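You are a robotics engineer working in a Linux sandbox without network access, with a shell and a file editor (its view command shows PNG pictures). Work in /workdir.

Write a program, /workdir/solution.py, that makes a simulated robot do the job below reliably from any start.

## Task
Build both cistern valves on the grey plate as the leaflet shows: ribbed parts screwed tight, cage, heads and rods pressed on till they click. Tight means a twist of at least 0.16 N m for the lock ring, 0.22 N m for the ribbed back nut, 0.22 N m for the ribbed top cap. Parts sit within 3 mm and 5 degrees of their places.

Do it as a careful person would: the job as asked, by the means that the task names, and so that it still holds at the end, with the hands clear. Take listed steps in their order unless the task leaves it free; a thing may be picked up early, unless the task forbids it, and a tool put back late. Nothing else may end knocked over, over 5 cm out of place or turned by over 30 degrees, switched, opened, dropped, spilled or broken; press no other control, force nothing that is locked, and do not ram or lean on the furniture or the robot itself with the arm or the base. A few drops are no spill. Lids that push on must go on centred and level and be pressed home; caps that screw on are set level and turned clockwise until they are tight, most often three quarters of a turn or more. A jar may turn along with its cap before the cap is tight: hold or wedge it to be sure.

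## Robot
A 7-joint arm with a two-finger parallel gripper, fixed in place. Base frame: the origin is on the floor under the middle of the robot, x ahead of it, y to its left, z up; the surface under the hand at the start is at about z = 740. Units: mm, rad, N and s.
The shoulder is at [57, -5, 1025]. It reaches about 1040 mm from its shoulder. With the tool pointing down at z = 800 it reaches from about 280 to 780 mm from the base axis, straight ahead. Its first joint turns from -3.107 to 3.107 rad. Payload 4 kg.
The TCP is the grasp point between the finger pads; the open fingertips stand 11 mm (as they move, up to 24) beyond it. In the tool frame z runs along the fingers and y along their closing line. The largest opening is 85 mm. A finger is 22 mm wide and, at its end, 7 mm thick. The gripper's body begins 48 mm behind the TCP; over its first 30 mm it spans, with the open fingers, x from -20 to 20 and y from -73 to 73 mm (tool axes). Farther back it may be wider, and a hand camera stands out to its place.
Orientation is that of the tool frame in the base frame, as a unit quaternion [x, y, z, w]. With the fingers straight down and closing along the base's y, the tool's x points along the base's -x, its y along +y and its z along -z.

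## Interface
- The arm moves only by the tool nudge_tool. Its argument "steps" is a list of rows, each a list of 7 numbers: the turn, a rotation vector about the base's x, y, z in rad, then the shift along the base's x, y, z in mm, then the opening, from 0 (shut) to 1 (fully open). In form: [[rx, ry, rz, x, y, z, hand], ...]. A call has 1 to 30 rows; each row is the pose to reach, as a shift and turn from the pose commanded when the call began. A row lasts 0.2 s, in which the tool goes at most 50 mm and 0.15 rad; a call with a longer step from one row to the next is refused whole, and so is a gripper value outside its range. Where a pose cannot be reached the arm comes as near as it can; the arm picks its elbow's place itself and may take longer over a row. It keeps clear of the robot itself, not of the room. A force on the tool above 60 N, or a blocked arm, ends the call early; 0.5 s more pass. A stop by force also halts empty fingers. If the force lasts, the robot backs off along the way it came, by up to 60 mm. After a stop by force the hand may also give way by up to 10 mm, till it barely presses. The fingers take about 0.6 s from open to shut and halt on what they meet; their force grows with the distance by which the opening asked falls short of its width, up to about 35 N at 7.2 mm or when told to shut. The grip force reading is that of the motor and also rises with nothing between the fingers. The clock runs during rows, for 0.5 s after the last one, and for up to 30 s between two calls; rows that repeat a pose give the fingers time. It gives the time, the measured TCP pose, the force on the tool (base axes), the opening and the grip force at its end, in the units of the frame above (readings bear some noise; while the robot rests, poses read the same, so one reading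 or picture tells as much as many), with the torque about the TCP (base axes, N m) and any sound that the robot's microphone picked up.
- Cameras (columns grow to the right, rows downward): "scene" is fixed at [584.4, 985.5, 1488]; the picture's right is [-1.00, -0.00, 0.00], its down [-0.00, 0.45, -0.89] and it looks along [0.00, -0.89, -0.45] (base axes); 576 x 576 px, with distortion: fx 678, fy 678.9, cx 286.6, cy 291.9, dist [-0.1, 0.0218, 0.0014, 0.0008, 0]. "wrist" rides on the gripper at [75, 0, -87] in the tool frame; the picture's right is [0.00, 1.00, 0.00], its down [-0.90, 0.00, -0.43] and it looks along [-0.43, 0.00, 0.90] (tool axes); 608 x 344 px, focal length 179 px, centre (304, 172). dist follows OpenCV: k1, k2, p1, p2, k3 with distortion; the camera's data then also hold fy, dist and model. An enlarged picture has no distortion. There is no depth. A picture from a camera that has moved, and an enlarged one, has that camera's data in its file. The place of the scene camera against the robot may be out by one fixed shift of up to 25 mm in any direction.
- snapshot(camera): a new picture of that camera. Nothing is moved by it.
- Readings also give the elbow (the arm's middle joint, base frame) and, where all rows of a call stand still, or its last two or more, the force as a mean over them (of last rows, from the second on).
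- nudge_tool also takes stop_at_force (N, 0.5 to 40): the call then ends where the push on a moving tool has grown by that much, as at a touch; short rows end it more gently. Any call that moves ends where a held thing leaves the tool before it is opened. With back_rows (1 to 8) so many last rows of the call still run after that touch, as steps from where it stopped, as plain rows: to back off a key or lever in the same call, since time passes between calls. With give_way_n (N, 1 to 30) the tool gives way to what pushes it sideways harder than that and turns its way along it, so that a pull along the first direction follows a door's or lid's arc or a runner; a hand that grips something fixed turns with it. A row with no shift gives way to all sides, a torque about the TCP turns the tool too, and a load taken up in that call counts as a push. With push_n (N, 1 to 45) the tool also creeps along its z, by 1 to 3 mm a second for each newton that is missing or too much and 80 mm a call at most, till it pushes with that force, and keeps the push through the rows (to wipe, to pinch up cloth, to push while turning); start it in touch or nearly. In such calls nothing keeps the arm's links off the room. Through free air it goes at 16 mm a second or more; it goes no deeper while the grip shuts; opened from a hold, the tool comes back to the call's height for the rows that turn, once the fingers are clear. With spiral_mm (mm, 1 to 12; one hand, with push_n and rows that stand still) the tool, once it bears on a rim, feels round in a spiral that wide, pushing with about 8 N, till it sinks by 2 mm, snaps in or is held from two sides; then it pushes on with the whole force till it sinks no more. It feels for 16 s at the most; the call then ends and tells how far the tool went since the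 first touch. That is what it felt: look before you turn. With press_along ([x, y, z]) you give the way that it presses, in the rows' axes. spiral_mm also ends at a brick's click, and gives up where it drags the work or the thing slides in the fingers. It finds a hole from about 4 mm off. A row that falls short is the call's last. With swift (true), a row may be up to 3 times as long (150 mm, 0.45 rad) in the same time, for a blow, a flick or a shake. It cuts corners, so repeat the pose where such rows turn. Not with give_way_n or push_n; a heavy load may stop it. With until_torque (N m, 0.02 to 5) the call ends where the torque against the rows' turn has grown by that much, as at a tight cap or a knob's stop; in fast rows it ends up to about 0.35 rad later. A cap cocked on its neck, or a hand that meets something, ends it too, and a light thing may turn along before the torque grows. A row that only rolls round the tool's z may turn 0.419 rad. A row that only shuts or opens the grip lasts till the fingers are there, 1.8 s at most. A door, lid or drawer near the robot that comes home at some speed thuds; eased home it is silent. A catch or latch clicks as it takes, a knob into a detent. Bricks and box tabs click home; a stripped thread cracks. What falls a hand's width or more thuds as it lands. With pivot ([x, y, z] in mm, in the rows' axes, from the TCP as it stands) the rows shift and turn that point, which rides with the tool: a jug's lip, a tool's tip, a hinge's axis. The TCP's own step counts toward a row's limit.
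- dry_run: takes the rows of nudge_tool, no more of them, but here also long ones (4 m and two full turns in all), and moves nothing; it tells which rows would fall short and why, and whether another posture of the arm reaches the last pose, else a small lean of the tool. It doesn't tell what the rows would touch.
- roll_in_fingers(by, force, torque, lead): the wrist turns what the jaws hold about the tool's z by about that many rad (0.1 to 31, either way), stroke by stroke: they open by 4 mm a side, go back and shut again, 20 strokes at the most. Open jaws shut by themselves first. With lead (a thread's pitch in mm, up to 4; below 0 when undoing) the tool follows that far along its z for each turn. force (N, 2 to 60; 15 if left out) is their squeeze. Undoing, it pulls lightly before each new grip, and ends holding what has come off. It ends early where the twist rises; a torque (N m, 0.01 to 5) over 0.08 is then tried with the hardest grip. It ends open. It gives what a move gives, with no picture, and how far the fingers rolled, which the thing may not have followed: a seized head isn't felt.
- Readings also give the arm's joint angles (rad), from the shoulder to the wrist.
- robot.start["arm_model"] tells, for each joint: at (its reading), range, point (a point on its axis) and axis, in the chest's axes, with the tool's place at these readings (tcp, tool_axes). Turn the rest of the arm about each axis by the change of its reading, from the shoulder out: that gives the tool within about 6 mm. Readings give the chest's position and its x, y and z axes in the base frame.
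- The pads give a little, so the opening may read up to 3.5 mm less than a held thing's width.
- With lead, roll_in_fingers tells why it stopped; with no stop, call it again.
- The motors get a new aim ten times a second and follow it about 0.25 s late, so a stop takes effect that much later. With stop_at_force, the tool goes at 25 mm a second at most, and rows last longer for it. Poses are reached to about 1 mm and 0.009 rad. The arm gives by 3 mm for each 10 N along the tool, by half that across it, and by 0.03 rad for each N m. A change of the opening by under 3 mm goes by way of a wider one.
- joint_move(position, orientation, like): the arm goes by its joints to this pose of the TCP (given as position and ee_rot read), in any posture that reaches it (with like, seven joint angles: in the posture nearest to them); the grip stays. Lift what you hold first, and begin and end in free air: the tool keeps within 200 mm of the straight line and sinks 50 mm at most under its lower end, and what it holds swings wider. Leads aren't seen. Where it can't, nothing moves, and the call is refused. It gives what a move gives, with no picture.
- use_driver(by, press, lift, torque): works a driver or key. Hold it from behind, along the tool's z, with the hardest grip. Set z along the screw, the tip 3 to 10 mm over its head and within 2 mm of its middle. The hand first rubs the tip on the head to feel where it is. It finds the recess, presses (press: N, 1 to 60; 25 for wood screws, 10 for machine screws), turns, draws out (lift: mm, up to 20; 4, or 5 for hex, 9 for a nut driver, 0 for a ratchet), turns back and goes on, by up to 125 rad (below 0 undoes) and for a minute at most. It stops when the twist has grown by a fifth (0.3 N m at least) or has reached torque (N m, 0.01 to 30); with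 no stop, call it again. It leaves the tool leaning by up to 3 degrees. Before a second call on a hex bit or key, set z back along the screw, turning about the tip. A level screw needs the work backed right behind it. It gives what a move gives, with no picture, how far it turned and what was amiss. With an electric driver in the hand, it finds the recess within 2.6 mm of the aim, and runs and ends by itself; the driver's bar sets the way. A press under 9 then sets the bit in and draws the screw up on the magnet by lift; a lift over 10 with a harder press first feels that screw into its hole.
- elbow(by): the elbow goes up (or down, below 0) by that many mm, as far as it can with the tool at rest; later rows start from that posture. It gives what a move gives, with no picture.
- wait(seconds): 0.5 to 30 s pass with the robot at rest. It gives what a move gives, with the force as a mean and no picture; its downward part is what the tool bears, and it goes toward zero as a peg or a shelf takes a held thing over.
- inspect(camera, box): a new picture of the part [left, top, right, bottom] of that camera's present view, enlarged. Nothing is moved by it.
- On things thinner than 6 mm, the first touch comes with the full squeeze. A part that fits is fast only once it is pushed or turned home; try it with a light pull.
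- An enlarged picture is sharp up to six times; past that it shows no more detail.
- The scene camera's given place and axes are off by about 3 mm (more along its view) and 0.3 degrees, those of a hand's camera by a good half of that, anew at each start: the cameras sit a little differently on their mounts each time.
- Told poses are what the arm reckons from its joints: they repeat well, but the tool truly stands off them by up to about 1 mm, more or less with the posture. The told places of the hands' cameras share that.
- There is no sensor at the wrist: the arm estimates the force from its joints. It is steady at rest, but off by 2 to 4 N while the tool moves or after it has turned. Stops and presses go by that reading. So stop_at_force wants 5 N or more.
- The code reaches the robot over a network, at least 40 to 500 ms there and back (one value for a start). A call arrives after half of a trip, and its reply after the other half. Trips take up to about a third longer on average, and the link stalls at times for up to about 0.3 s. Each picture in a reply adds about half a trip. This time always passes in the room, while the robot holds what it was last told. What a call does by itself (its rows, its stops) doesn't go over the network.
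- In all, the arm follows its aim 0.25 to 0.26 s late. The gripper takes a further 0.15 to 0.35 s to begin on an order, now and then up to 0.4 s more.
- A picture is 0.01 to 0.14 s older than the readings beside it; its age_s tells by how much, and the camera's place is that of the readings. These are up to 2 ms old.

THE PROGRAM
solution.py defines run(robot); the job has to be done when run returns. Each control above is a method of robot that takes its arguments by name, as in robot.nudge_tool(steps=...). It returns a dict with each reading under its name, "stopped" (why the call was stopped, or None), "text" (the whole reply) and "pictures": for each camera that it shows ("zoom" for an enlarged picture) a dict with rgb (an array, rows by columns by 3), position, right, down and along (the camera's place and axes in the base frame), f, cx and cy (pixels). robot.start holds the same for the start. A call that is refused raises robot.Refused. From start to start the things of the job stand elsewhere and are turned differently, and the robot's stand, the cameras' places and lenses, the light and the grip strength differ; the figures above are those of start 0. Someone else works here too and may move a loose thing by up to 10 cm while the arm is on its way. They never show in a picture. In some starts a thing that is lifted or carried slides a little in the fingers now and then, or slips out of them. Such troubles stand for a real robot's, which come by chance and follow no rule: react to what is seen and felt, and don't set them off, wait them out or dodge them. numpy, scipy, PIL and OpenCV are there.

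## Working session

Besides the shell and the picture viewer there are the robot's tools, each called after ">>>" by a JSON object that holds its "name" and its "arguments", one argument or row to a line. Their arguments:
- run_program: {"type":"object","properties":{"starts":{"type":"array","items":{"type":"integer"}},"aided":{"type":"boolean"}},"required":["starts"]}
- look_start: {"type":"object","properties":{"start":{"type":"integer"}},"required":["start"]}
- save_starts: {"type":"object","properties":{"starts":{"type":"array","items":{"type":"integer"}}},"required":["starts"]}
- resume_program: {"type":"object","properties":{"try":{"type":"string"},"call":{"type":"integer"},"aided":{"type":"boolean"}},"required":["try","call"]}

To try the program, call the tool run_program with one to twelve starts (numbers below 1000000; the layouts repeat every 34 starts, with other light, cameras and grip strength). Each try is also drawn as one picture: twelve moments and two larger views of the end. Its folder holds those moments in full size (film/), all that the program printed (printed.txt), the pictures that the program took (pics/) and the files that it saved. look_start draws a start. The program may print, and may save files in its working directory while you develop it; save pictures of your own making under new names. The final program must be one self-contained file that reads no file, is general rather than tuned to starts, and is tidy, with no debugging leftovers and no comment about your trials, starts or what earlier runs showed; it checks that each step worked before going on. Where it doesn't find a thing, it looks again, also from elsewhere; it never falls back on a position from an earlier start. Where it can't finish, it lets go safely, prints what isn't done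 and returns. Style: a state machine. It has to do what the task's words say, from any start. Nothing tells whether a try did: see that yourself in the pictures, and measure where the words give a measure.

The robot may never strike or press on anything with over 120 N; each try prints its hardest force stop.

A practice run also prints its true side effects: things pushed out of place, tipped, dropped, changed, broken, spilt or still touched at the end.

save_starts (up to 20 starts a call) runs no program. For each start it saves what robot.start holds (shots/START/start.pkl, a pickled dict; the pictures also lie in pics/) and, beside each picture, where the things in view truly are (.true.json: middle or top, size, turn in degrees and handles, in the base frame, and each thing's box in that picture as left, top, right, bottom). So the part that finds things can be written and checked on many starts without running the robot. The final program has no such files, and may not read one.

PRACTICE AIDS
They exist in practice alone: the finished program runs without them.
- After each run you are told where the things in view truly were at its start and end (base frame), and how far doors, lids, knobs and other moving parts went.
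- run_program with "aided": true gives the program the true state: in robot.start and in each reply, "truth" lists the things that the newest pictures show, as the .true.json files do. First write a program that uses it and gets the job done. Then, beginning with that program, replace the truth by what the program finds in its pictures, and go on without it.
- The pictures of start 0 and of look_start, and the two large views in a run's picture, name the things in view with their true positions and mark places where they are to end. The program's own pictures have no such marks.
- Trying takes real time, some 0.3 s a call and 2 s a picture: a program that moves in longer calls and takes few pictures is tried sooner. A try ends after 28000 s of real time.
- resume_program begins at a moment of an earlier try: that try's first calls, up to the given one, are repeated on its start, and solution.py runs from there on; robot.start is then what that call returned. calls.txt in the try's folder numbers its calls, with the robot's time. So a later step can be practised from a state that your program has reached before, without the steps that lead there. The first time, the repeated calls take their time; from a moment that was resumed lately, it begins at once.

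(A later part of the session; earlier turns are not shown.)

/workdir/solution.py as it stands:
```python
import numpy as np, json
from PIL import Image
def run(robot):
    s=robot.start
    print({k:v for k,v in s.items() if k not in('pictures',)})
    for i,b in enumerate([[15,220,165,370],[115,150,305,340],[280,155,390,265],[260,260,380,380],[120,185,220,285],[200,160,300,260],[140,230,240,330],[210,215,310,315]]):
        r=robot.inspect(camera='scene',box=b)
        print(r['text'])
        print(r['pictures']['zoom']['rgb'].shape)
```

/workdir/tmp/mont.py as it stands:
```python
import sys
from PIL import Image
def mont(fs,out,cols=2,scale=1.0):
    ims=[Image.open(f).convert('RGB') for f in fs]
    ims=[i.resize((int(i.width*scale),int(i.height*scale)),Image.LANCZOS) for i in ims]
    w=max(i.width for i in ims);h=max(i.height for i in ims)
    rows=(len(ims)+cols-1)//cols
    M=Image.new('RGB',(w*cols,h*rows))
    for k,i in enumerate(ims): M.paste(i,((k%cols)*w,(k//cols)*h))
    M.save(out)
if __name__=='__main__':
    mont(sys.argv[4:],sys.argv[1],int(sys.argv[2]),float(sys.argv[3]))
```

View /workdir/tmp/a.png

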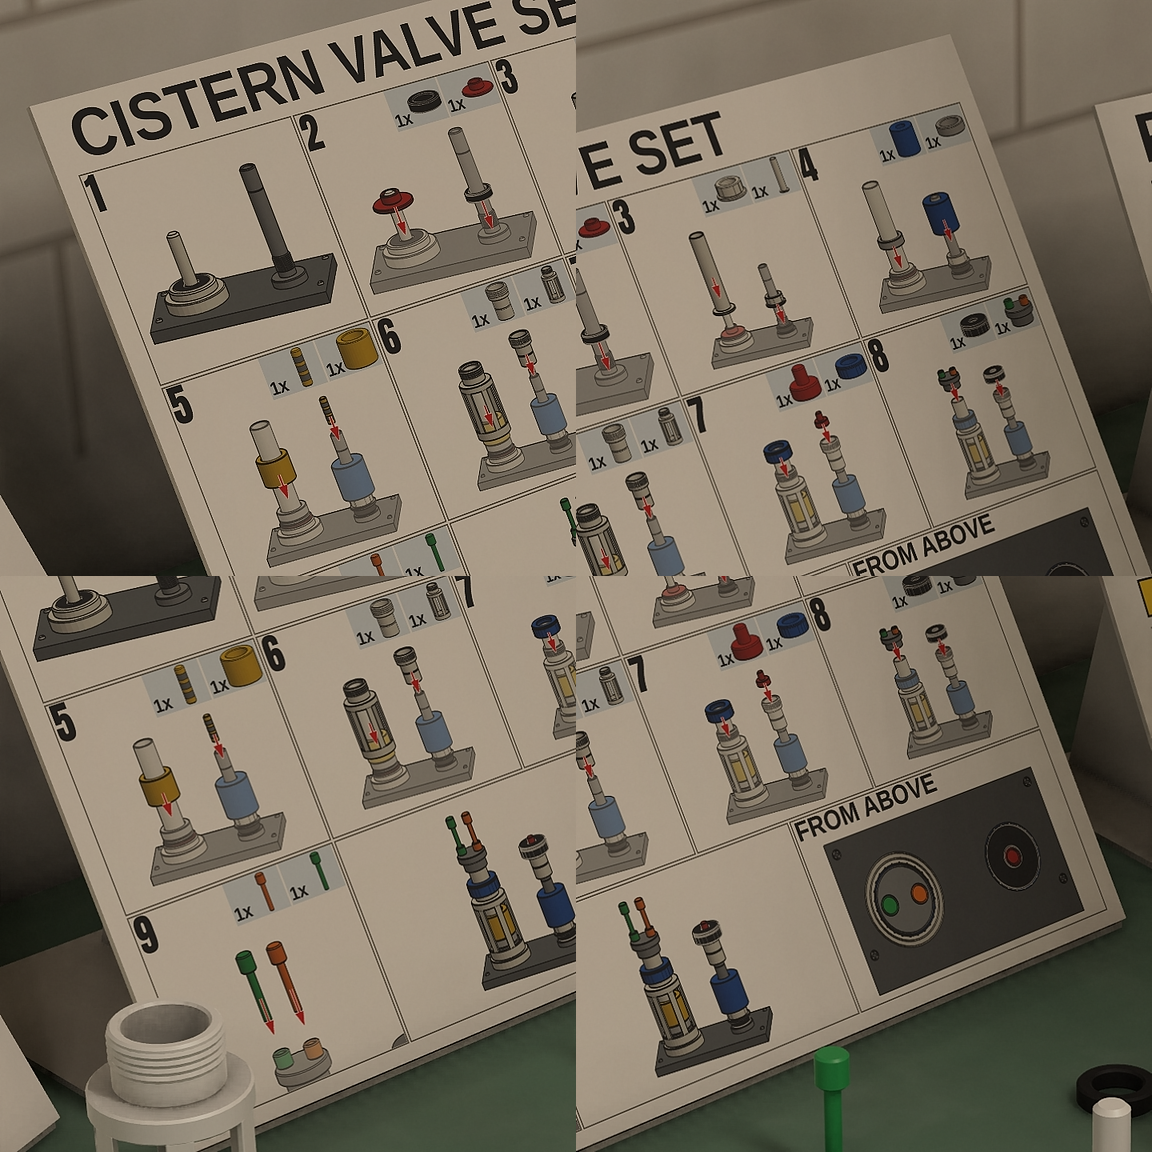

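View /workdir/tmp/b.png

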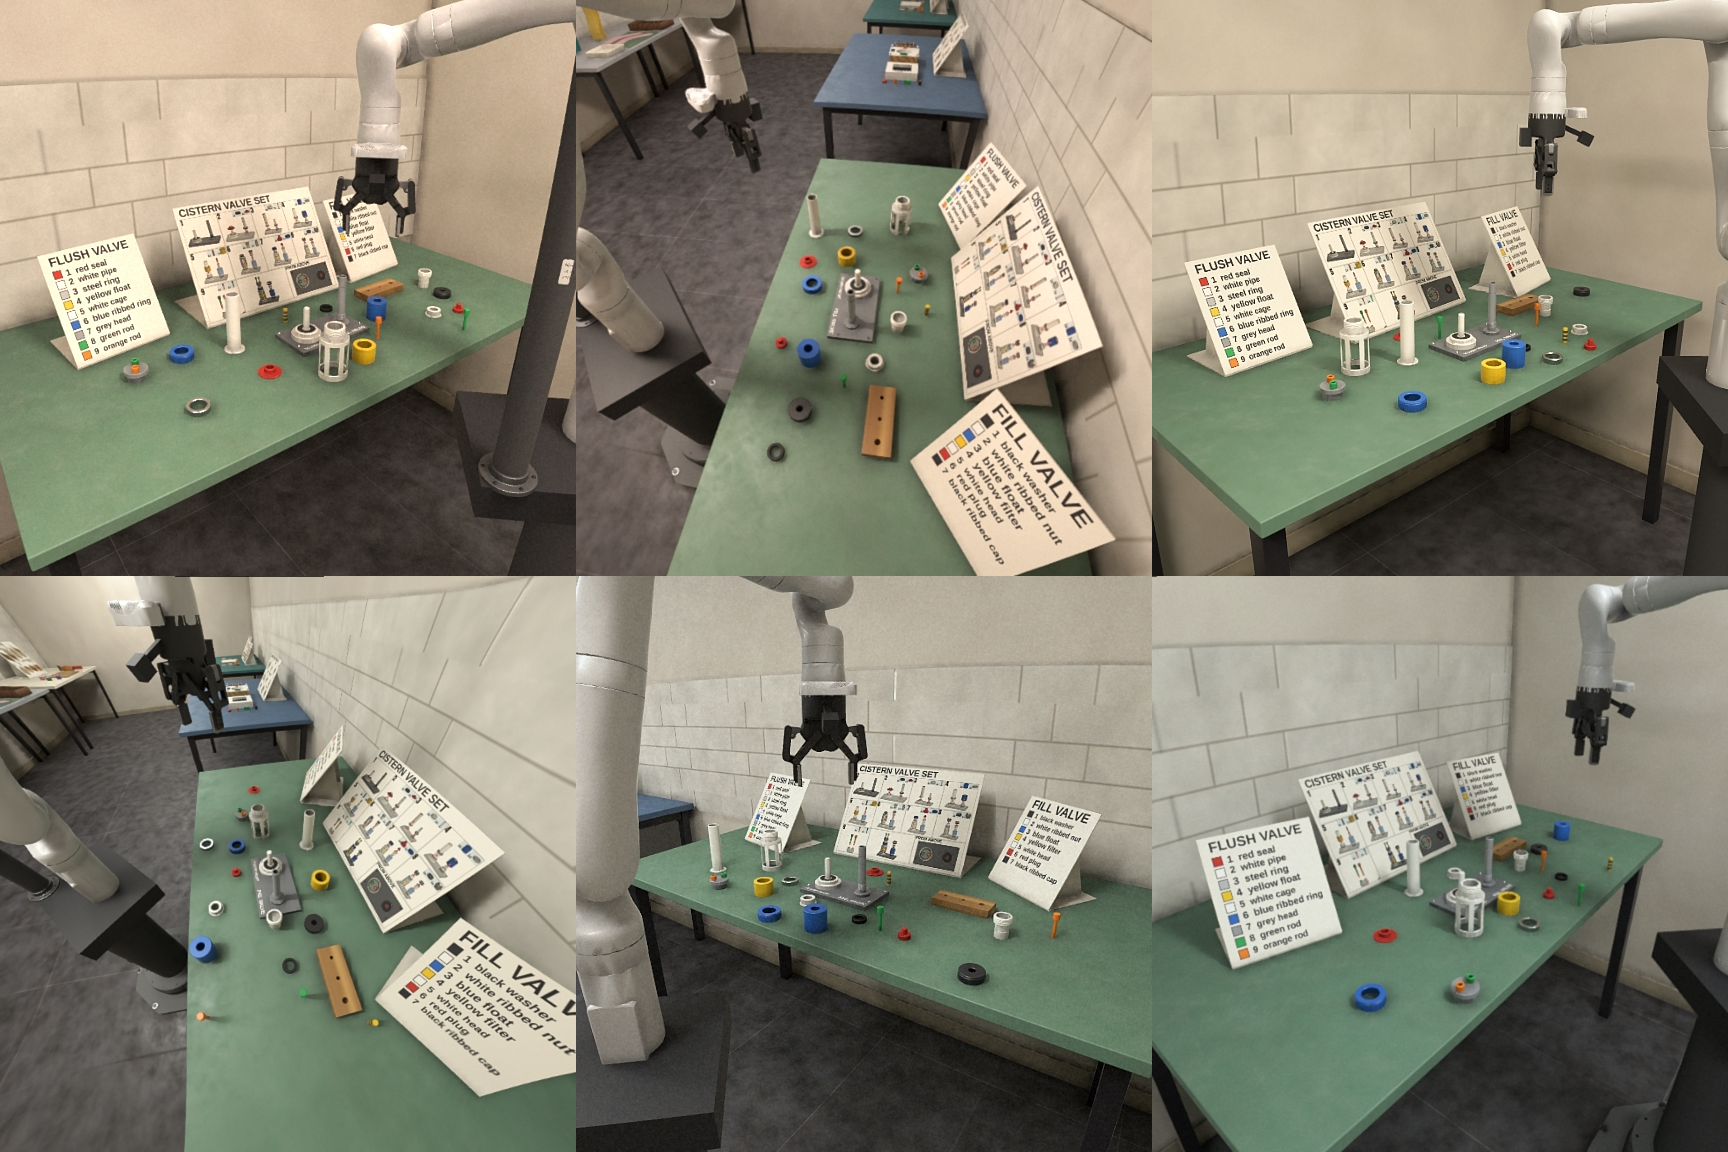

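```bash
cd /workdir; cat > tmp/tr.py <<'E'
import pickle,json,numpy as np
def truth(s):
    t={}
    for c in('scene','wrist'):
        for x in json.load(open(f'/workdir/shots/{s}/pics/000_{c}.true.json'))['things']: t[x['name']]=x
    return t
def start(s): return pickle.load(open(f'/workdir/shots/{s}/start.pkl','rb'))
E
cd tmp; python3 - <<'E'
from tr import *
names=list(truth(0))
for n in names:
    print('%-16s'%n,' '.join('%3d'%np.hypot(truth(s)[n]['centre'][0]-60,truth(s)[n]['centre'][1]) for s in range(20)), set(tuple(truth(s)[n]['size']) for s in range(20)))
for s in range(20):
    t=truth(s)
    best=[]
    for a in names:
        if t[a]['tilt']: print(s,t[a])
        for b in names:
            if a<b:
                d=np.linalg.norm(np.subtract(t[a]['centre'],t[b]['centre'])[:2])
                best.append((round(d-t[a]['size'][0]/2-t[b]['size'][0]/2),round(d),a,b))
    print(s,sorted(best)[:2])
print(start(3)['arm_model'])
print(start(3)['pictures']['scene'].keys())
E
python3 mont.py b.png 3 1 ../shots/{7,8,10,13,17,19}/pics/000_scene.png; python3 mont.py a.png 3 1 ../shots/{1,2,3,4,5,6,7,8,10,13,17,19}/pics/000_wrist.png; pip list 2>/dev/null; free -g; which gcc g++ cc
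```

```text
flush seal       719 600 459 719 637 776 699 447 479 633 669 689 701 487 609 409 712 875 383 626 {(50.0, 48.0, 14.0)}
overflow pipe    497 710 546 666 639 709 705 684 619 780 325 603 640 475 408 504 692 687 515 837 {(46.0, 44.0, 135.0)}
weight ring      768 695 639 362 333 625 412 459 594 663 525 684 556 426 542 649 820 758 604 472 {(46.0, 44.0, 12.0)}
yellow float     412 445 557 481 645 546 473 837 690 528 623 570 743 402 706 718 635 502 527 595 {(49.0, 47.0, 36.0)}
rubber washer    671 655 453 437 595 508 460 369 427 456 586 776 709 461 761 603 339 415 549 725 {(34.0, 32.0, 9.0)}
blue float       410 546 425 441 402 424 686 724 565 590 439 651 612 621 456 709 404 494 495 457 {(50.0, 48.0, 48.0)}
inlet filter     575 684 706 368 791 719 440 726 323 719 652 675 471 430 716 373 613 598 653 515 {(11.0, 11.0, 37.0)}
diaphragm plug   542 494 349 305 405 524 420 558 397 486 430 527 431 788 561 530 675 473 600 391 {(28.0, 28.0, 23.0)}
valve cage       811 478 764 766 513 727 532 550 734 744 773 605 621 601 415 724 752 680 721 681 {(60.0, 60.0, 112.0)}
lock ring        613 799 436 647 420 423 699 648 620 749 482 540 704 661 628 865 620 794 724 714 {(52.0, 52.0, 19.0)}
rod head         848 853 720 795 494 581 539 764 610 534 599 724 826 720 374 668 451 556 651 769 {(49.0, 49.0, 36.0)}
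green push rod   722 399 517 637 644 506 346 742 318 728 697 796 848 606 730 349 486 484 678 697 {(14.0, 14.0, 56.0)}
orange push rod  721 469 650 483 500 794 519 414 542 589 550 511 539 683 425 405 465 520 460 665 {(14.0, 14.0, 56.0)}
ribbed back nut  433 494 573 379 368 522 664 558 478 729 650 474 549 398 782 472 456 374 425 671 {(41.0, 39.0, 16.0)}
inlet head       439 665 628 521 532 697 562 625 321 494 634 704 757 599 629 645 493 708 587 455 {(37.0, 37.0, 49.0)}
ribbed top cap   588 593 448 627 629 553 618 529 403 406 509 475 518 557 651 360 644 580 808 561 {(48.0, 48.0, 17.0)}
0 [(32, 87, 'rod head', 'valve cage'), (34, 53, 'diaphragm plug', 'inlet filter')]
1 [(33, 76, 'inlet head', 'ribbed top cap'), (38, 73, 'diaphragm plug', 'ribbed back nut')]
2 [(42, 81, 'blue float', 'diaphragm plug'), (43, 94, 'flush seal', 'lock ring')]
3 [(41, 89, 'blue float', 'weight ring'), (42, 91, 'blue float', 'yellow float')]
4 [(42, 98, 'lock ring', 'valve cage'), (44, 68, 'green push rod', 'rubber washer')]
5 [(36, 57, 'diaphragm plug', 'green push rod'), (40, 64, 'green push rod', 'rubber washer')]
6 [(29, 77, 'weight ring', 'yellow float'), (35, 60, 'inlet head', 'orange push rod')]
7 [(33, 63, 'green push rod', 'overflow pipe'), (33, 82, 'rod head', 'yellow float')]
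8 [(24, 50, 'green push rod', 'inlet head'), (31, 80, 'lock ring', 'weight ring')]
9 [(42, 95, 'overflow pipe', 'valve cage'), (43, 81, 'diaphragm plug', 'ribbed top cap')]
10 {'name': 'orange push rod', 'centre': [316.0, -487.0, 758.0], 'size': [14.0, 14.0, 56.0], 'yaw': 12.0, 'tilt': 57, 'foot_top_z': [735.0, 780.0], 'box': [216, 136, 237, 148]}
10 [(41, 80, 'blue float', 'diaphragm plug'), (43, 82, 'inlet head', 'ribbed back nut')]
11 [(41, 62, 'diaphragm plug', 'orange push rod'), (41, 87, 'overflow pipe', 'weight ring')]
12 [(43, 96, 'valve cage', 'weight ring'), (53, 79, 'inlet filter', 'ribbed back nut')]
13 [(43, 81, 'ribbed back nut', 'rubber washer'), (44, 92, 'overflow pipe', 'yellow float')]
14 [(27, 57, 'orange push rod', 'overflow pipe'), (47, 59, 'green push rod', 'inlet filter')]
15 [(22, 53, 'green push rod', 'ribbed top cap'), (30, 85, 'blue float', 'valve cage')]
16 [(31, 80, 'blue float', 'rod head'), (45, 76, 'green push rod', 'rod head')]
17 [(46, 78, 'green push rod', 'yellow float'), (48, 80, 'blue float', 'orange push rod')]
18 [(31, 76, 'blue float', 'ribbed back nut'), (39, 72, 'diaphragm plug', 'inlet head')]
19 [(34, 61, 'orange push rod', 'ribbed back nut'), (37, 61, 'inlet filter', 'inlet head')]
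{'at': [0.04555, 0.22724, 0.57613, 1.42576, -0.12322, 1.52437, -2.61712], 'range': [[-3.05433, 3.05433], [-2.19911, 2.19911], [-3.05433, 3.05433], [0.03491, 2.53073], [-3.05433, 3.05433], [-2.04204, 2.04204], [-3.05433, 3.05433]], 'point': [[60.0, 0.0, -128.4], [60.2, -5.4, 0.0], [107.9, -9.6, 205.0], [158.4, -1.9, 409.2], [341.7, -100.7, 398.8], [433.4, -153.5, 393.9], [433.5, -153.4, 226.4]], 'axis': [[0.0, 0.0, 1.0], [-0.0455, 0.999, 0.0], [-0.2251, -0.0102, -0.9743], [0.492, 0.8619, -0.1227], [-0.8647, 0.5002, 0.0462], [0.5007, 0.8656, 0.0001], [-0.0003, 0.0001, 1.0]], 'slides': [False, False, False, False, False, False, False], 'tcp': [433.6, -153.4, 84.4], 'tool_axes': [[-1.0, 0.0, -0.0003], [0.0, 1.0, -0.0001], [0.0003, -0.0001, -1.0]]}
dict_keys(['position', 'right', 'down', 'along', 'f', 'cx', 'cy', 'fy', 'dist', 'model', 'age_s', 'rgb'])
               total        used        free      shared  buff/cache   available
Mem:               3           0           3           0           0           3
Swap:              0           0           0which: no gcc in (/usr/local/sbin:/usr/local/bin:/usr/sbin:/usr/bin:/sbin:/bin)
which: no g++ in (/usr/local/sbin:/usr/local/bin:/usr/sbin:/usr/bin:/sbin:/bin)
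which: no cc in (/usr/local/sbin:/usr/local/bin:/usr/sbin:/usr/bin:/sbin:/bin)
```

View /workdir/tmp/a.png

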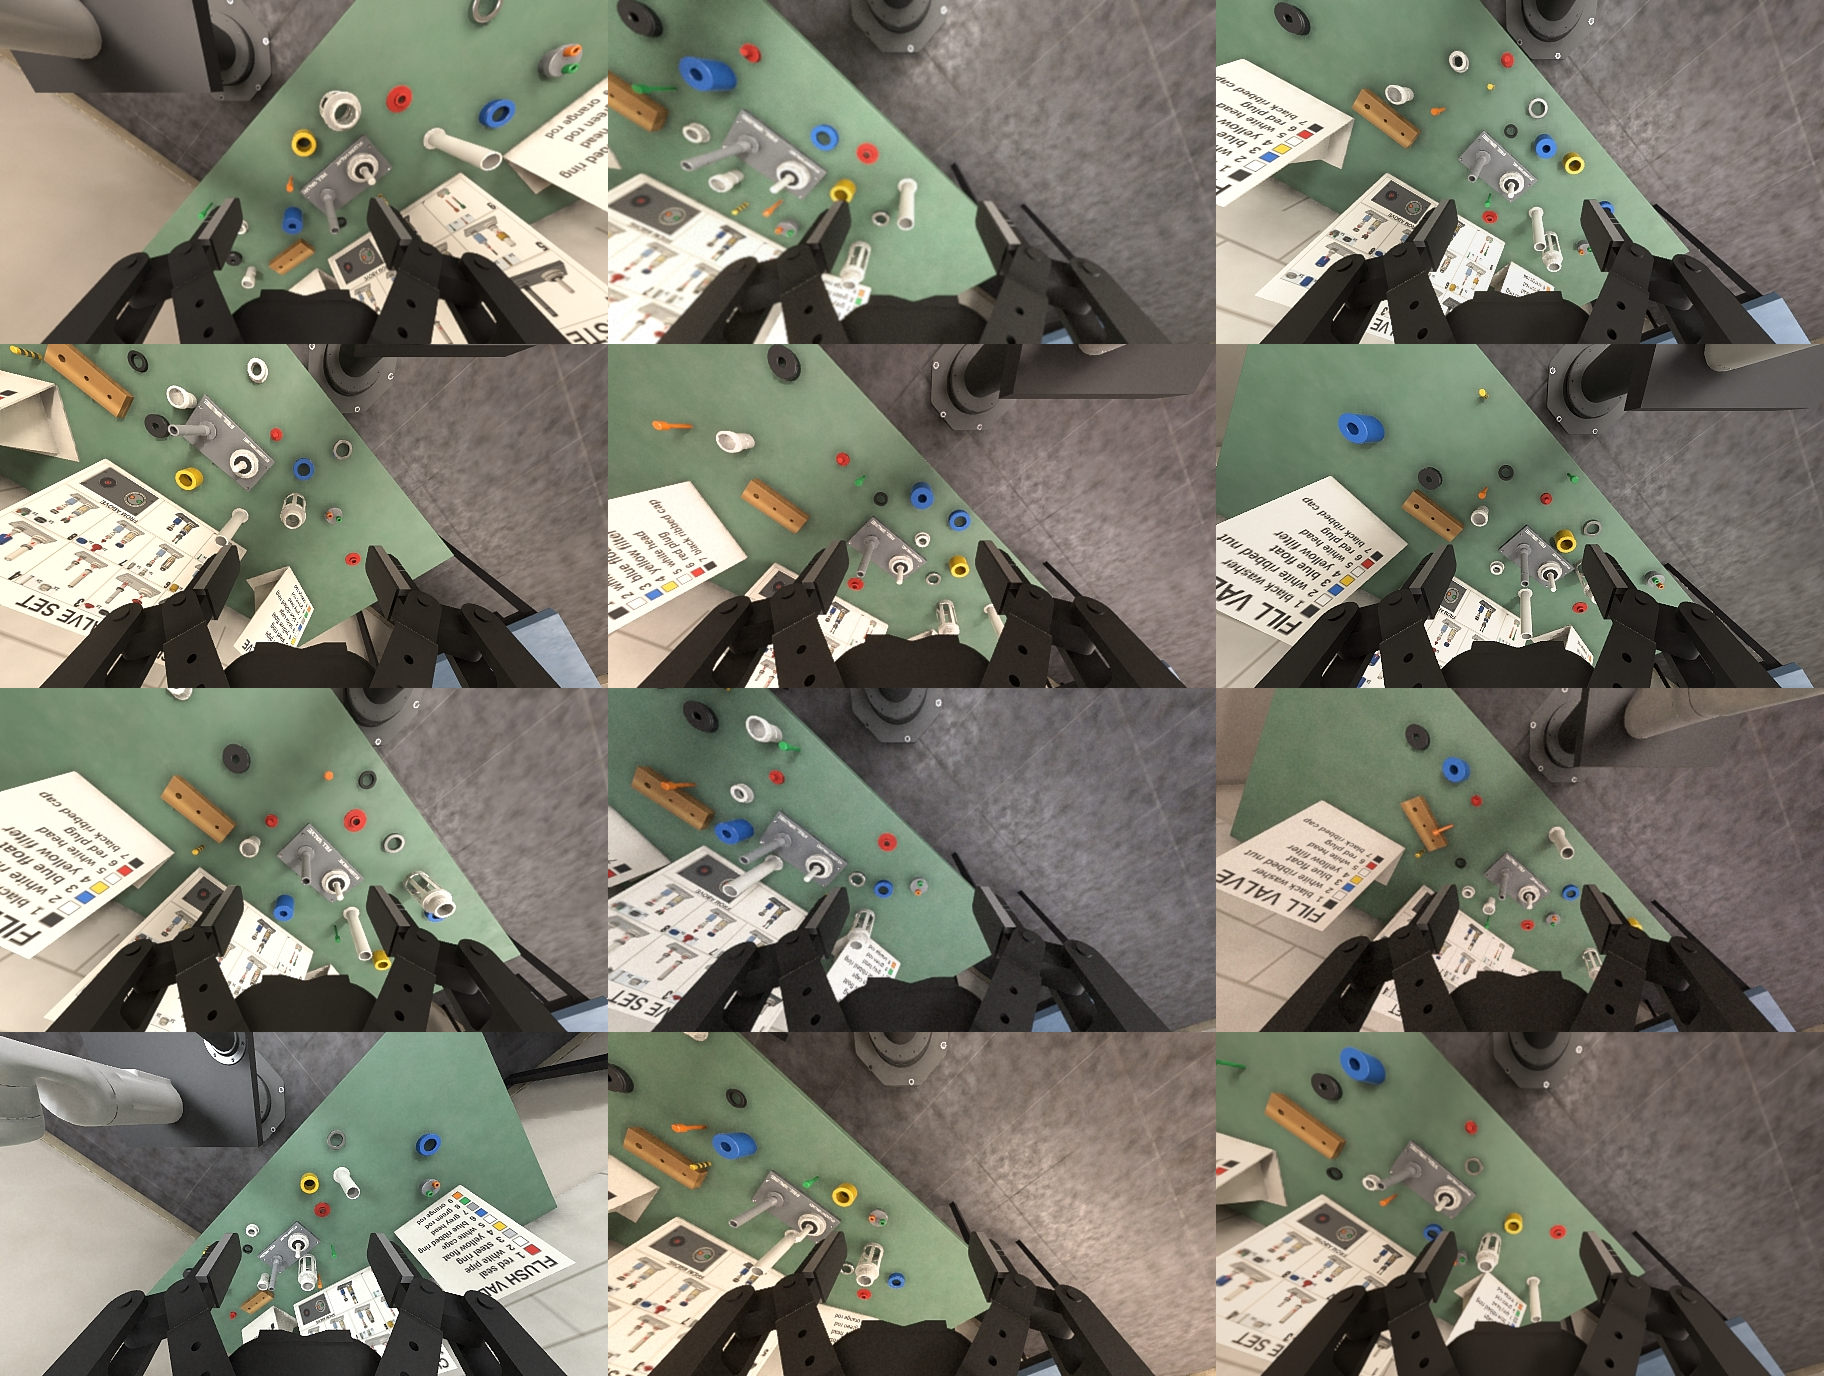

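View /workdir/tmp/b.png

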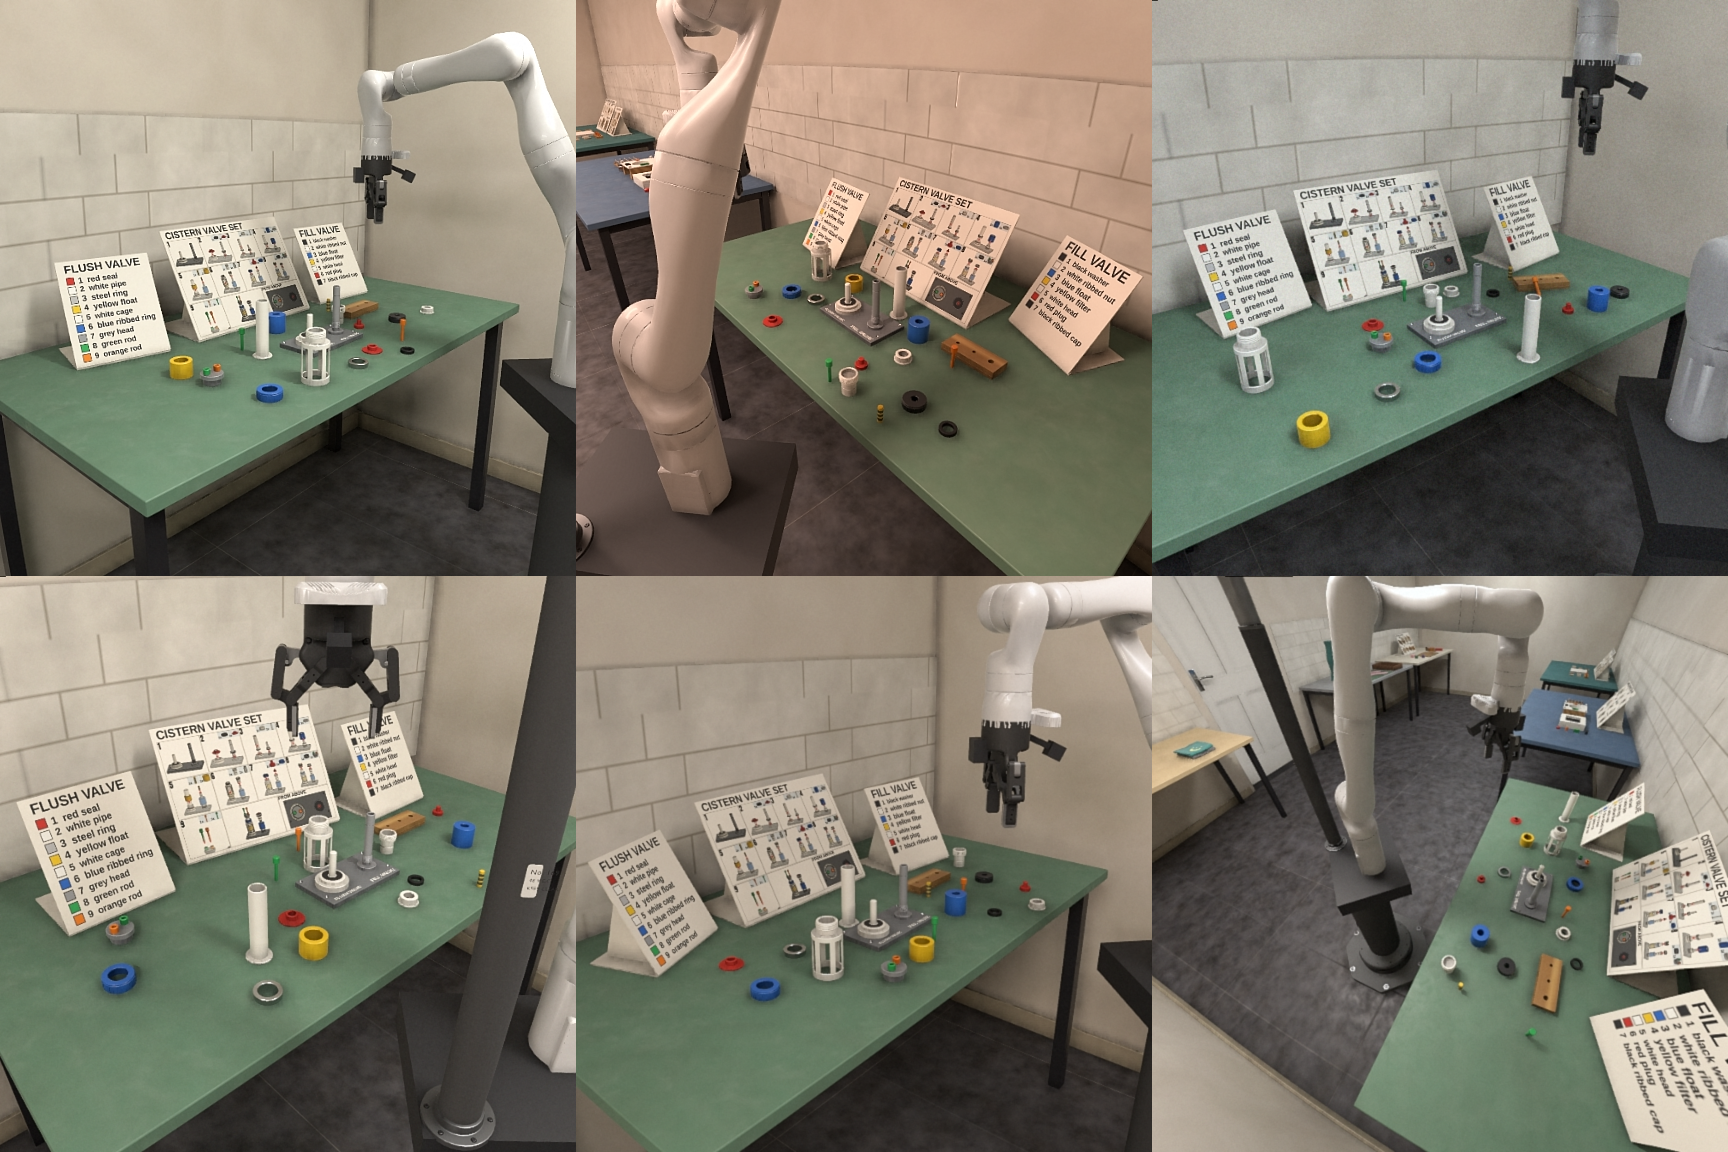

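```bash
cd /workdir; mkdir -p dev; cat > dev/base0.py <<'E'
import numpy as np, json, time, pickle
from scipy.spatial.transform import Rotation as Rot
def toolR(az,tilt=0.0):
    # tool x (camera side) points to azimuth az; tilt>0 leans the fingers toward az (camera on top)
    c,s=np.cos(az),np.sin(az)
    h=np.array([c,s,0.]);up=np.array([0,0,1.])
    z=np.sin(tilt)*h-np.cos(tilt)*up; x=np.cos(tilt)*h+np.sin(tilt)*up
    return np.column_stack([x,np.cross(z,x),z])
class Arm:
    def __init__(s,robot):
        s.robot=robot; s.take(robot.start); s.hand=1.0
    def take(s,r):
        s.last=r; s.p=np.array(r['position'],float); s.R=Rot.from_quat(r['ee_rot']).as_matrix(); s.q=np.array(r['joint angles']); return r
    def go(s,p,R=None,hand=None,step=45,**kw):
        R=s.R if R is None else R
        if hand is not None: s.hand=hand
        d=np.asarray(p,float)-s.p; w=Rot.from_matrix(R@s.R.T).as_rotvec()
        n=int(max(1,np.ceil(np.linalg.norm(d)/step),np.ceil(np.linalg.norm(w)/0.14)))
        rows=[[*(w*k/n).tolist(),*(d*k/n).tolist(),s.hand] for k in range(1,n+1)]
        t=time.time()
        r=s.take(s.robot.nudge_tool(steps=rows,**kw))
        print('go',np.round(p,1),'err',np.round(s.p-p,1),np.round(Rot.from_matrix(R@s.R.T).as_rotvec(),3),'q',s.q,'F',r['force'],'w',r['grip_width'],r['stopped'],'t',r['time_s'],round(time.time()-t,2),n)
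        return r
    def zoom(s,P,rad,cam='wrist'):
        if cam=='wrist':
            C=s.p+s.R@[75,0,-87]; A=s.R@np.array([[0,1,0],[-.903,0,-.43],[-.43,0,.903]]).T; f,cx,cy,W,H=179.4,304,172,608,344
        else:
            c=s.robot.start['pictures']['scene']; C=c['position'];A=np.column_stack([c['right'],c['down'],c['along']]);f,cx,cy,W,H=c['f'],c['cx'],c['cy'],576,576
        v=A.T@(np.asarray(P)-C); u=f*v[:2]/v[2]+[cx,cy]; h=f*rad/v[2]
        b=[int(max(0,u[0]-h)),int(max(0,u[1]-h)),int(min(W,u[0]+h)),int(min(H,u[1]+h))]
        t=time.time()
        r=s.robot.inspect(camera=cam,box=b); z=r['pictures']['zoom']
        print('zoom',b,r['text'],z['rgb'].shape,{k:v for k,v in z.items() if k!='rgb'},round(time.time()-t,2))
        return z
E
cat dev/base0.py > solution.py; cat >> solution.py <<'E'
def run(robot):
    a=Arm(robot)
    a.zoom(a.p+[-20,0,80],120,'scene')
    r=a.go([420,-300,1050],toolR(np.pi/2))
    print(r['text'],r.keys(),r['pictures'].keys())
    a.go([560,200,1150],toolR(np.pi/2))
    a.zoom(a.p+[0,0,80],120,'scene')
    a.go(a.p,hand=0.4)
    a.zoom(a.p+[0,0,80],120,'scene')
    a.go([560,200,1150],toolR(0))
    a.zoom(a.p+[20,0,80],120,'scene')
    a.go([480,-300,1000],toolR(0),hand=1)
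    t=time.time();r=robot.snapshot(camera='wrist');print(r['text'],r.keys(),time.time()-t)
    for az in (0,-1.5,1.0):
        R=toolR(az,0.3)
        a.go(np.array([530,-315,800])-R@[0,0,170],R)
        a.go(np.array([530,-315,800])-R@[0,0,170],R)
        a.zoom([530,-315,800],110)
    print(robot.dry_run(steps=[[0,0,0,300,0,0,1],[0,0,0,600,0,-100,1]]))
E
```

```text
(no output)
```

>>> {"name": "run_program", "arguments": {
  "starts": [0]
}}

```text
start 0: the program ran to its end; ended at 18 s after 20 calls; force stops 0; side effects: none; picture: runs/003_start0/film.png
truly, at the start (base frame, mm): flush seal middle [728.0, -267.0, 747.0], turned -31.0 degrees; overflow pipe middle [532.0, -157.0, 807.0], turned 49.0 degrees; weight ring middle [828.0, 34.0, 746.0], turned 113.0 degrees; yellow float middle [449.0, -137.0, 758.0], turned 77.0 degrees; rubber washer middle [560.0, -448.0, 744.0], turned -164.0 degrees; blue float middle [336.0, -304.0, 764.0], turned 171.0 degrees; inlet filter middle [186.0, -562.0, 758.0], turned -175.0 degrees; diaphragm plug middle [217.0, -519.0, 751.0], turned -55.0 degrees; valve cage middle [839.0, -227.0, 796.0], turned 45.0 degrees; lock ring middle [663.0, -113.0, 749.0], turned 167.0 degrees; rod head middle [893.0, -159.0, 758.0], turned 116.0 degrees; green push rod middle [674.0, -381.0, 768.0], turned -2.0 degrees; orange push rod middle [333.0, -668.0, 768.0], turned 141.0 degrees; ribbed back nut middle [192.0, -413.0, 748.0], turned 9.0 degrees; inlet head middle [430.0, -238.0, 764.0], turned 70.0 degrees; ribbed top cap middle [426.0, -461.0, 748.0], turned -170.0 degrees
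truly, at the end (base frame, mm): flush seal middle [728.0, -267.0, 747.0], turned -31.0 degrees; overflow pipe middle [532.0, -157.0, 807.0], turned 49.0 degrees; weight ring middle [828.0, 34.0, 746.0], turned 113.0 degrees; yellow float middle [449.0, -137.0, 758.0], turned 77.0 degrees; rubber washer middle [560.0, -448.0, 744.0], turned -164.0 degrees; blue float middle [336.0, -304.0, 764.0], turned 171.0 degrees; inlet filter middle [186.0, -562.0, 758.0], turned -175.0 degrees; diaphragm plug middle [217.0, -519.0, 751.0], turned -55.0 degrees; valve cage middle [839.0, -227.0, 796.0], turned 45.0 degrees; lock ring middle [663.0, -113.0, 749.0], turned 167.0 degrees; rod head middle [893.0, -159.0, 758.0], turned 116.0 degrees; green push rod middle [674.0, -381.0, 768.0], turned -2.0 degrees; orange push rod middle [333.0, -668.0, 768.0], turned 141.0 degrees; ribbed back nut middle [192.0, -413.0, 748.0], turned 9.0 degrees; inlet head middle [430.0, -238.0, 764.0], turned 70.0 degrees; ribbed top cap middle [426.0, -461.0, 748.0], turned -170.0 degrees
4, 1.1, 0.9] w 84.8 None t 10.4 1.36 12
taken dict_keys(['stopped', 'text', 'taken', 'pictures']) 1.5119521617889404
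go [ 479.8 -315.   962.4] err [-62.1  28.   87.6] [ 0.25  -0.234 -1.567] q [ 0.031  1.075  2.042  1.436 -1.093  2.04  -3.058] F [-1.3, 1.3, 1.5] w 84.8 None t 11.8 1.0 12
go [ 479.8 -315.   962.4] err [-62.2  28.   86.7] [ 0.249 -0.235 -1.559] q [ 0.031  1.079  2.044  1.438 -1.094  2.04  -3.065] F [-1.1, 1.1, 1.2] w 84.8 None t 12.8 0.86 12
zoom [304, 87, 417, 201] 3.02 times; it has an f, cx and cy of its own (344, 608, 3) {'position': array([ 416.5, -211.1, 1135.8]), 'right': array([1.    , 0.0037, 0.0072]), 'down': array([ 2.000e-04, -8.986e-01,  4.386e-01]), 'along': array([ 0.0081, -0.4386, -0.8986]), 'f': 541.4, 'cx': 133.5, 'cy': 256.5, 'age_s': 0.05} 0.91
go [ 526.4 -264.9  962.4] err [-110.   -22.2   86.3] [ 0.041 -0.474 -3.026] q [ 0.026  1.087  2.061  1.45  -1.107  2.051 -3.06 ] F [-1.4, 1.1, 0.5] w 84.8 None t 14.0 1.06 22
go [ 526.4 -264.9  962.4] err [-109.8  -22.1   85.9] [ 0.041 -0.47  -3.027] q [ 0.026  1.087  2.059  1.45  -1.107  2.051 -3.058] F [-1.1, 1.3, 0.7] w 84.8 None t 14.9 1.0 22
zoom [303, 87, 417, 200] 3.04 times; it has an f, cx and cy of its own (344, 608, 3) {'position': array([ 415.2, -211. , 1135. ]), 'right': array([ 0.9998, -0.0047,  0.0159]), 'down': array([-0.0113, -0.8988,  0.4383]), 'along': array([ 0.0121, -0.4384, -0.8987]), 'f': 546.2, 'cx': 133.5, 'cy': 258.8, 'age_s': 0.046} 0.9
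go [ 502.9 -357.3  962.4] err [-86.9  69.1  84.4] [ 0.304 -0.074 -0.548] q [ 0.024  1.091  2.059  1.454 -1.108  2.049 -3.063] F [-0.9, 1.3, 0.4] w 84.8 None t 16.2 0.85 5
go [ 502.9 -357.3  962.4] err [-86.7  69.5  83.4] [ 0.304 -0.074 -0.55 ] q [ 0.024  1.091  2.058  1.457 -1.108  2.047 -3.063] F [-1.1, 0.7, 0.3] w 84.8 None t 17.2 1.52 5
zoom [303, 86, 418, 200] 3.02 times; it has an f, cx and cy of its own (344, 608, 3) {'position': array([ 415.3, -212.1, 1132.6]), 'right': array([ 0.9997, -0.0137,  0.0156]), 'down': array([-0.0192, -0.8985,  0.4387]), 'along': array([ 0.008 , -0.4389, -0.8985]), 'f': 541.4, 'cx': 133.5, 'cy': 259.5, 'age_s': 0.023} 1.0
{'stopped': None, 'text': 'would fall short: row 1, 2 (row 1: joint 6, 7 at its end (1 is at the shoulder); short by 298.0 mm and 0.0 rad; no clear posture reaches the last pose from here)', 'would fall short': 'row 1, 2 (row 1: joint 6, 7 at its end (1 is at the shoulder); short by 298.0 mm and 0.0 rad; no clear posture reaches the last pose from here)', 'pictures': {}}
```

```bash
cd /workdir; cut -c1-420 runs/002*/printed.txt; ls runs/002*/pics; python3 tmp/mont.py tmp/a.png 2 1 runs/002*/pics/00[1-4]_zoom.png
```

```text
cut: 'runs/002*/printed.txt': No such file or directory
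ls: cannot access 'runs/002*/pics': No such file or directory
Traceback (most recent call last):
  File "/workdir/tmp/mont.py", line 12, in <module>
    mont(sys.argv[4:],sys.argv[1],int(sys.argv[2]),float(sys.argv[3]))
    ~~~~^^^^^^^^^^^^^^^^^^^^^^^^^^^^^^^^^^^^^^^^^^^^^^^^^^^^^^^^^^^^^^
  File "/workdir/tmp/mont.py", line 4, in mont
    ims=[Image.open(f).convert('RGB') for f in fs]
         ~~~~~~~~~~^^^
FileNotFoundError: [Errno 2] No such file or directory: 'runs/002*/pics/00[1-4]_zoom.png'
```

```bash
cd /workdir; head -24 runs/003*/printed.txt | cut -c1-330 ; ls runs/003*/pics | tr '\n' ' '; python3 tmp/mont.py tmp/a.png 2 1 $(ls runs/003*/pics/*_zoom.png | head -4)
```

```text
zoom [388, 46, 517, 174] 4.29 times; it has an f, cx and cy of its own (576, 576, 3) {'position': array([ 584.4,  985.5, 1488. ]), 'right': array([-1.    , -0.0045,  0.    ]), 'down': array([-0.002 ,  0.4473, -0.8944]), 'along': array([ 0.0041, -0.8944, -0.4473]), 'f': 2909.1, 'cx': -437.3, 'cy': 1082.9, 'age_s': 0.067} 1.29
go [ 420 -300 1050] err [-1.2  0.5  0.4] [ 0.004 -0.001 -0.02 ] q [-0.009  1.08   2.026  1.391 -1.107  2.051 -3.06 ] F [-2.5, 2.0, 1.5] w 85.2 None t 3.9 3.19 12
time_s: 3.9
position: [418.8, -299.5, 1050.4]
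ee_rot: [0.7, 0.714, -0.002, 0.001]
force: [-2.5, 2.0, 1.5]
ft_torque: [0.0, -0.26, -0.3]
grip_width: 85.2
grasp_force: 0.1
joint angles: [-0.009, 1.08, 2.026, 1.391, -1.107, 2.051, -3.06]
elbow: [433.9, -18.0, 1218.1]
joints allow a turn about the tool's z of: [0.0, -6.283]
chest position: [0.2, -0.1, 1024.9]
chest axes: [[1.0, 0.0, 0.0], [0.0, 1.0, 0.0], [0.0, 0.0, 1.0]] dict_keys(['stopped', 'text', 'time_s', 'position', 'ee_rot', 'force', 'ft_torque', 'grip_width', 'grasp_force', 'joint angles', 'elbow', "joints allow a turn about the tool's z of", 'chest position', 'chest axes', 'pictures']) dict_keys([])
go [ 560  200 1150] err [-140.7 -489.7  -97.7] [ 0.003 -0.    -0.02 ] q [ 0.017  1.075  2.037  1.408 -1.094  2.053 -3.063] F [-1.7, 1.8, 1.6] w 85.2 None t 5.1 1.05 12
zoom [313, 97, 438, 223] 4.48 times; it has an f, cx and cy of its own (576, 576, 3) {'position': array([ 584.4,  985.5, 1488. ]), 'right': array([-1.    , -0.0045,  0.    ]), 'down': array([-0.002 ,  0.4473, -0.8944]), 'along': array([ 0.0041, -0.8944, -0.4473]), 'f': 3036.7, 'cx': -115.0, 'cy': 884.5, 'age_s': 0.125} 1.66
go [ 419.3 -289.7 1052.3] err [ 0.1 -0.1 -0.1] [-0.001 -0.001  0.   ] q [ 0.016  1.075  2.035  1.407 -1.094  2.054 -3.063] F [-1.5, 1.6, 1.6] w 34.4 None t 7.2 1.33 1
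zoom [313, 97, 438, 223] 4.48 times; it has an f, cx and cy of its own (576, 576, 3) {'position': array([ 584.4,  985.5, 1488. ]), 'right': array([-1.    , -0.0045,  0.    ]), 'down': array([-0.002 ,  0.4473, -0.8944]), 'along': array([ 0.0041, -0.8944, -0.4473]), 'f': 3036.7, 'cx': -115.0, 'cy': 884.5, 'age_s': 0.104} 1.16
go [ 560  200 1150] err [-140.9 -486.7  -97.7] [ 0.002 -0.002 -1.591] q [ 0.024  1.075  2.039  1.415 -1.091  2.053 -3.061] F [-1.9, 1.0, 1.4] w 34.4 None t 8.5 0.97 12
zoom [302, 98, 428, 223] 4.51 times; it has an f, cx and cy of its own (576, 576, 3) {'position': array([ 584.4,  985.5, 1488. ]), 'right': array([-1.    , -0.0045,  0.    ]), 'down': array([-0.002 ,  0.4473, -0.8944]), 'along': array([ 0.0041, -0.8944, -0.4473]), 'f': 3056.7, 'cx': -69.6, 'cy': 885.7, 'age_s': 0.103} 1.16
go [ 480 -300 1000] err [-61.2  13.   51.1] [ 0.013 -0.    -1.582] q [ 0.03   1.075  2.044  1.431 -1.094  2.044 -3.063] F [-1.4, 1.1, 0.9] w 84.8 None t 10.4 1.36 12
taken dict_keys(['stopped', 'text', 'taken', 'pictures']) 1.5119521617889404
go [ 479.8 -315.   962.4] err [-62.1  28.   87.6] [ 0.25  -0.234 -1.567] q [ 0.031  1.075  2.042  1.436 -1.093  2.04  -3.058] F [-1.3, 1.3, 1.5] w 84.8 None t 11.8 1.0 12
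go [ 479.8 -315.   962.4] err [-62.2  28.   86.7] [ 0.249 -0.235 -1.559] q [ 0.031  1.079  2.044  1.438 -1.094  2.04  -3.065] F [-1.1, 1.1, 1.2] w 84.8 None t 12.8 0.86 12
000_scene.json 000_scene.png 000_wrist.json 000_wrist.png 001_zoom.json 001_zoom.png 005_zoom.json 005_zoom.png 007_zoom.json 007_zoom.png 009_zoom.json 009_zoom.png 012_wrist.json 012_wrist.png 015_zoom.json 015_zoom.png 018_zoom.json 018_zoom.png 022_zoom.json 022_zoom.png 
```

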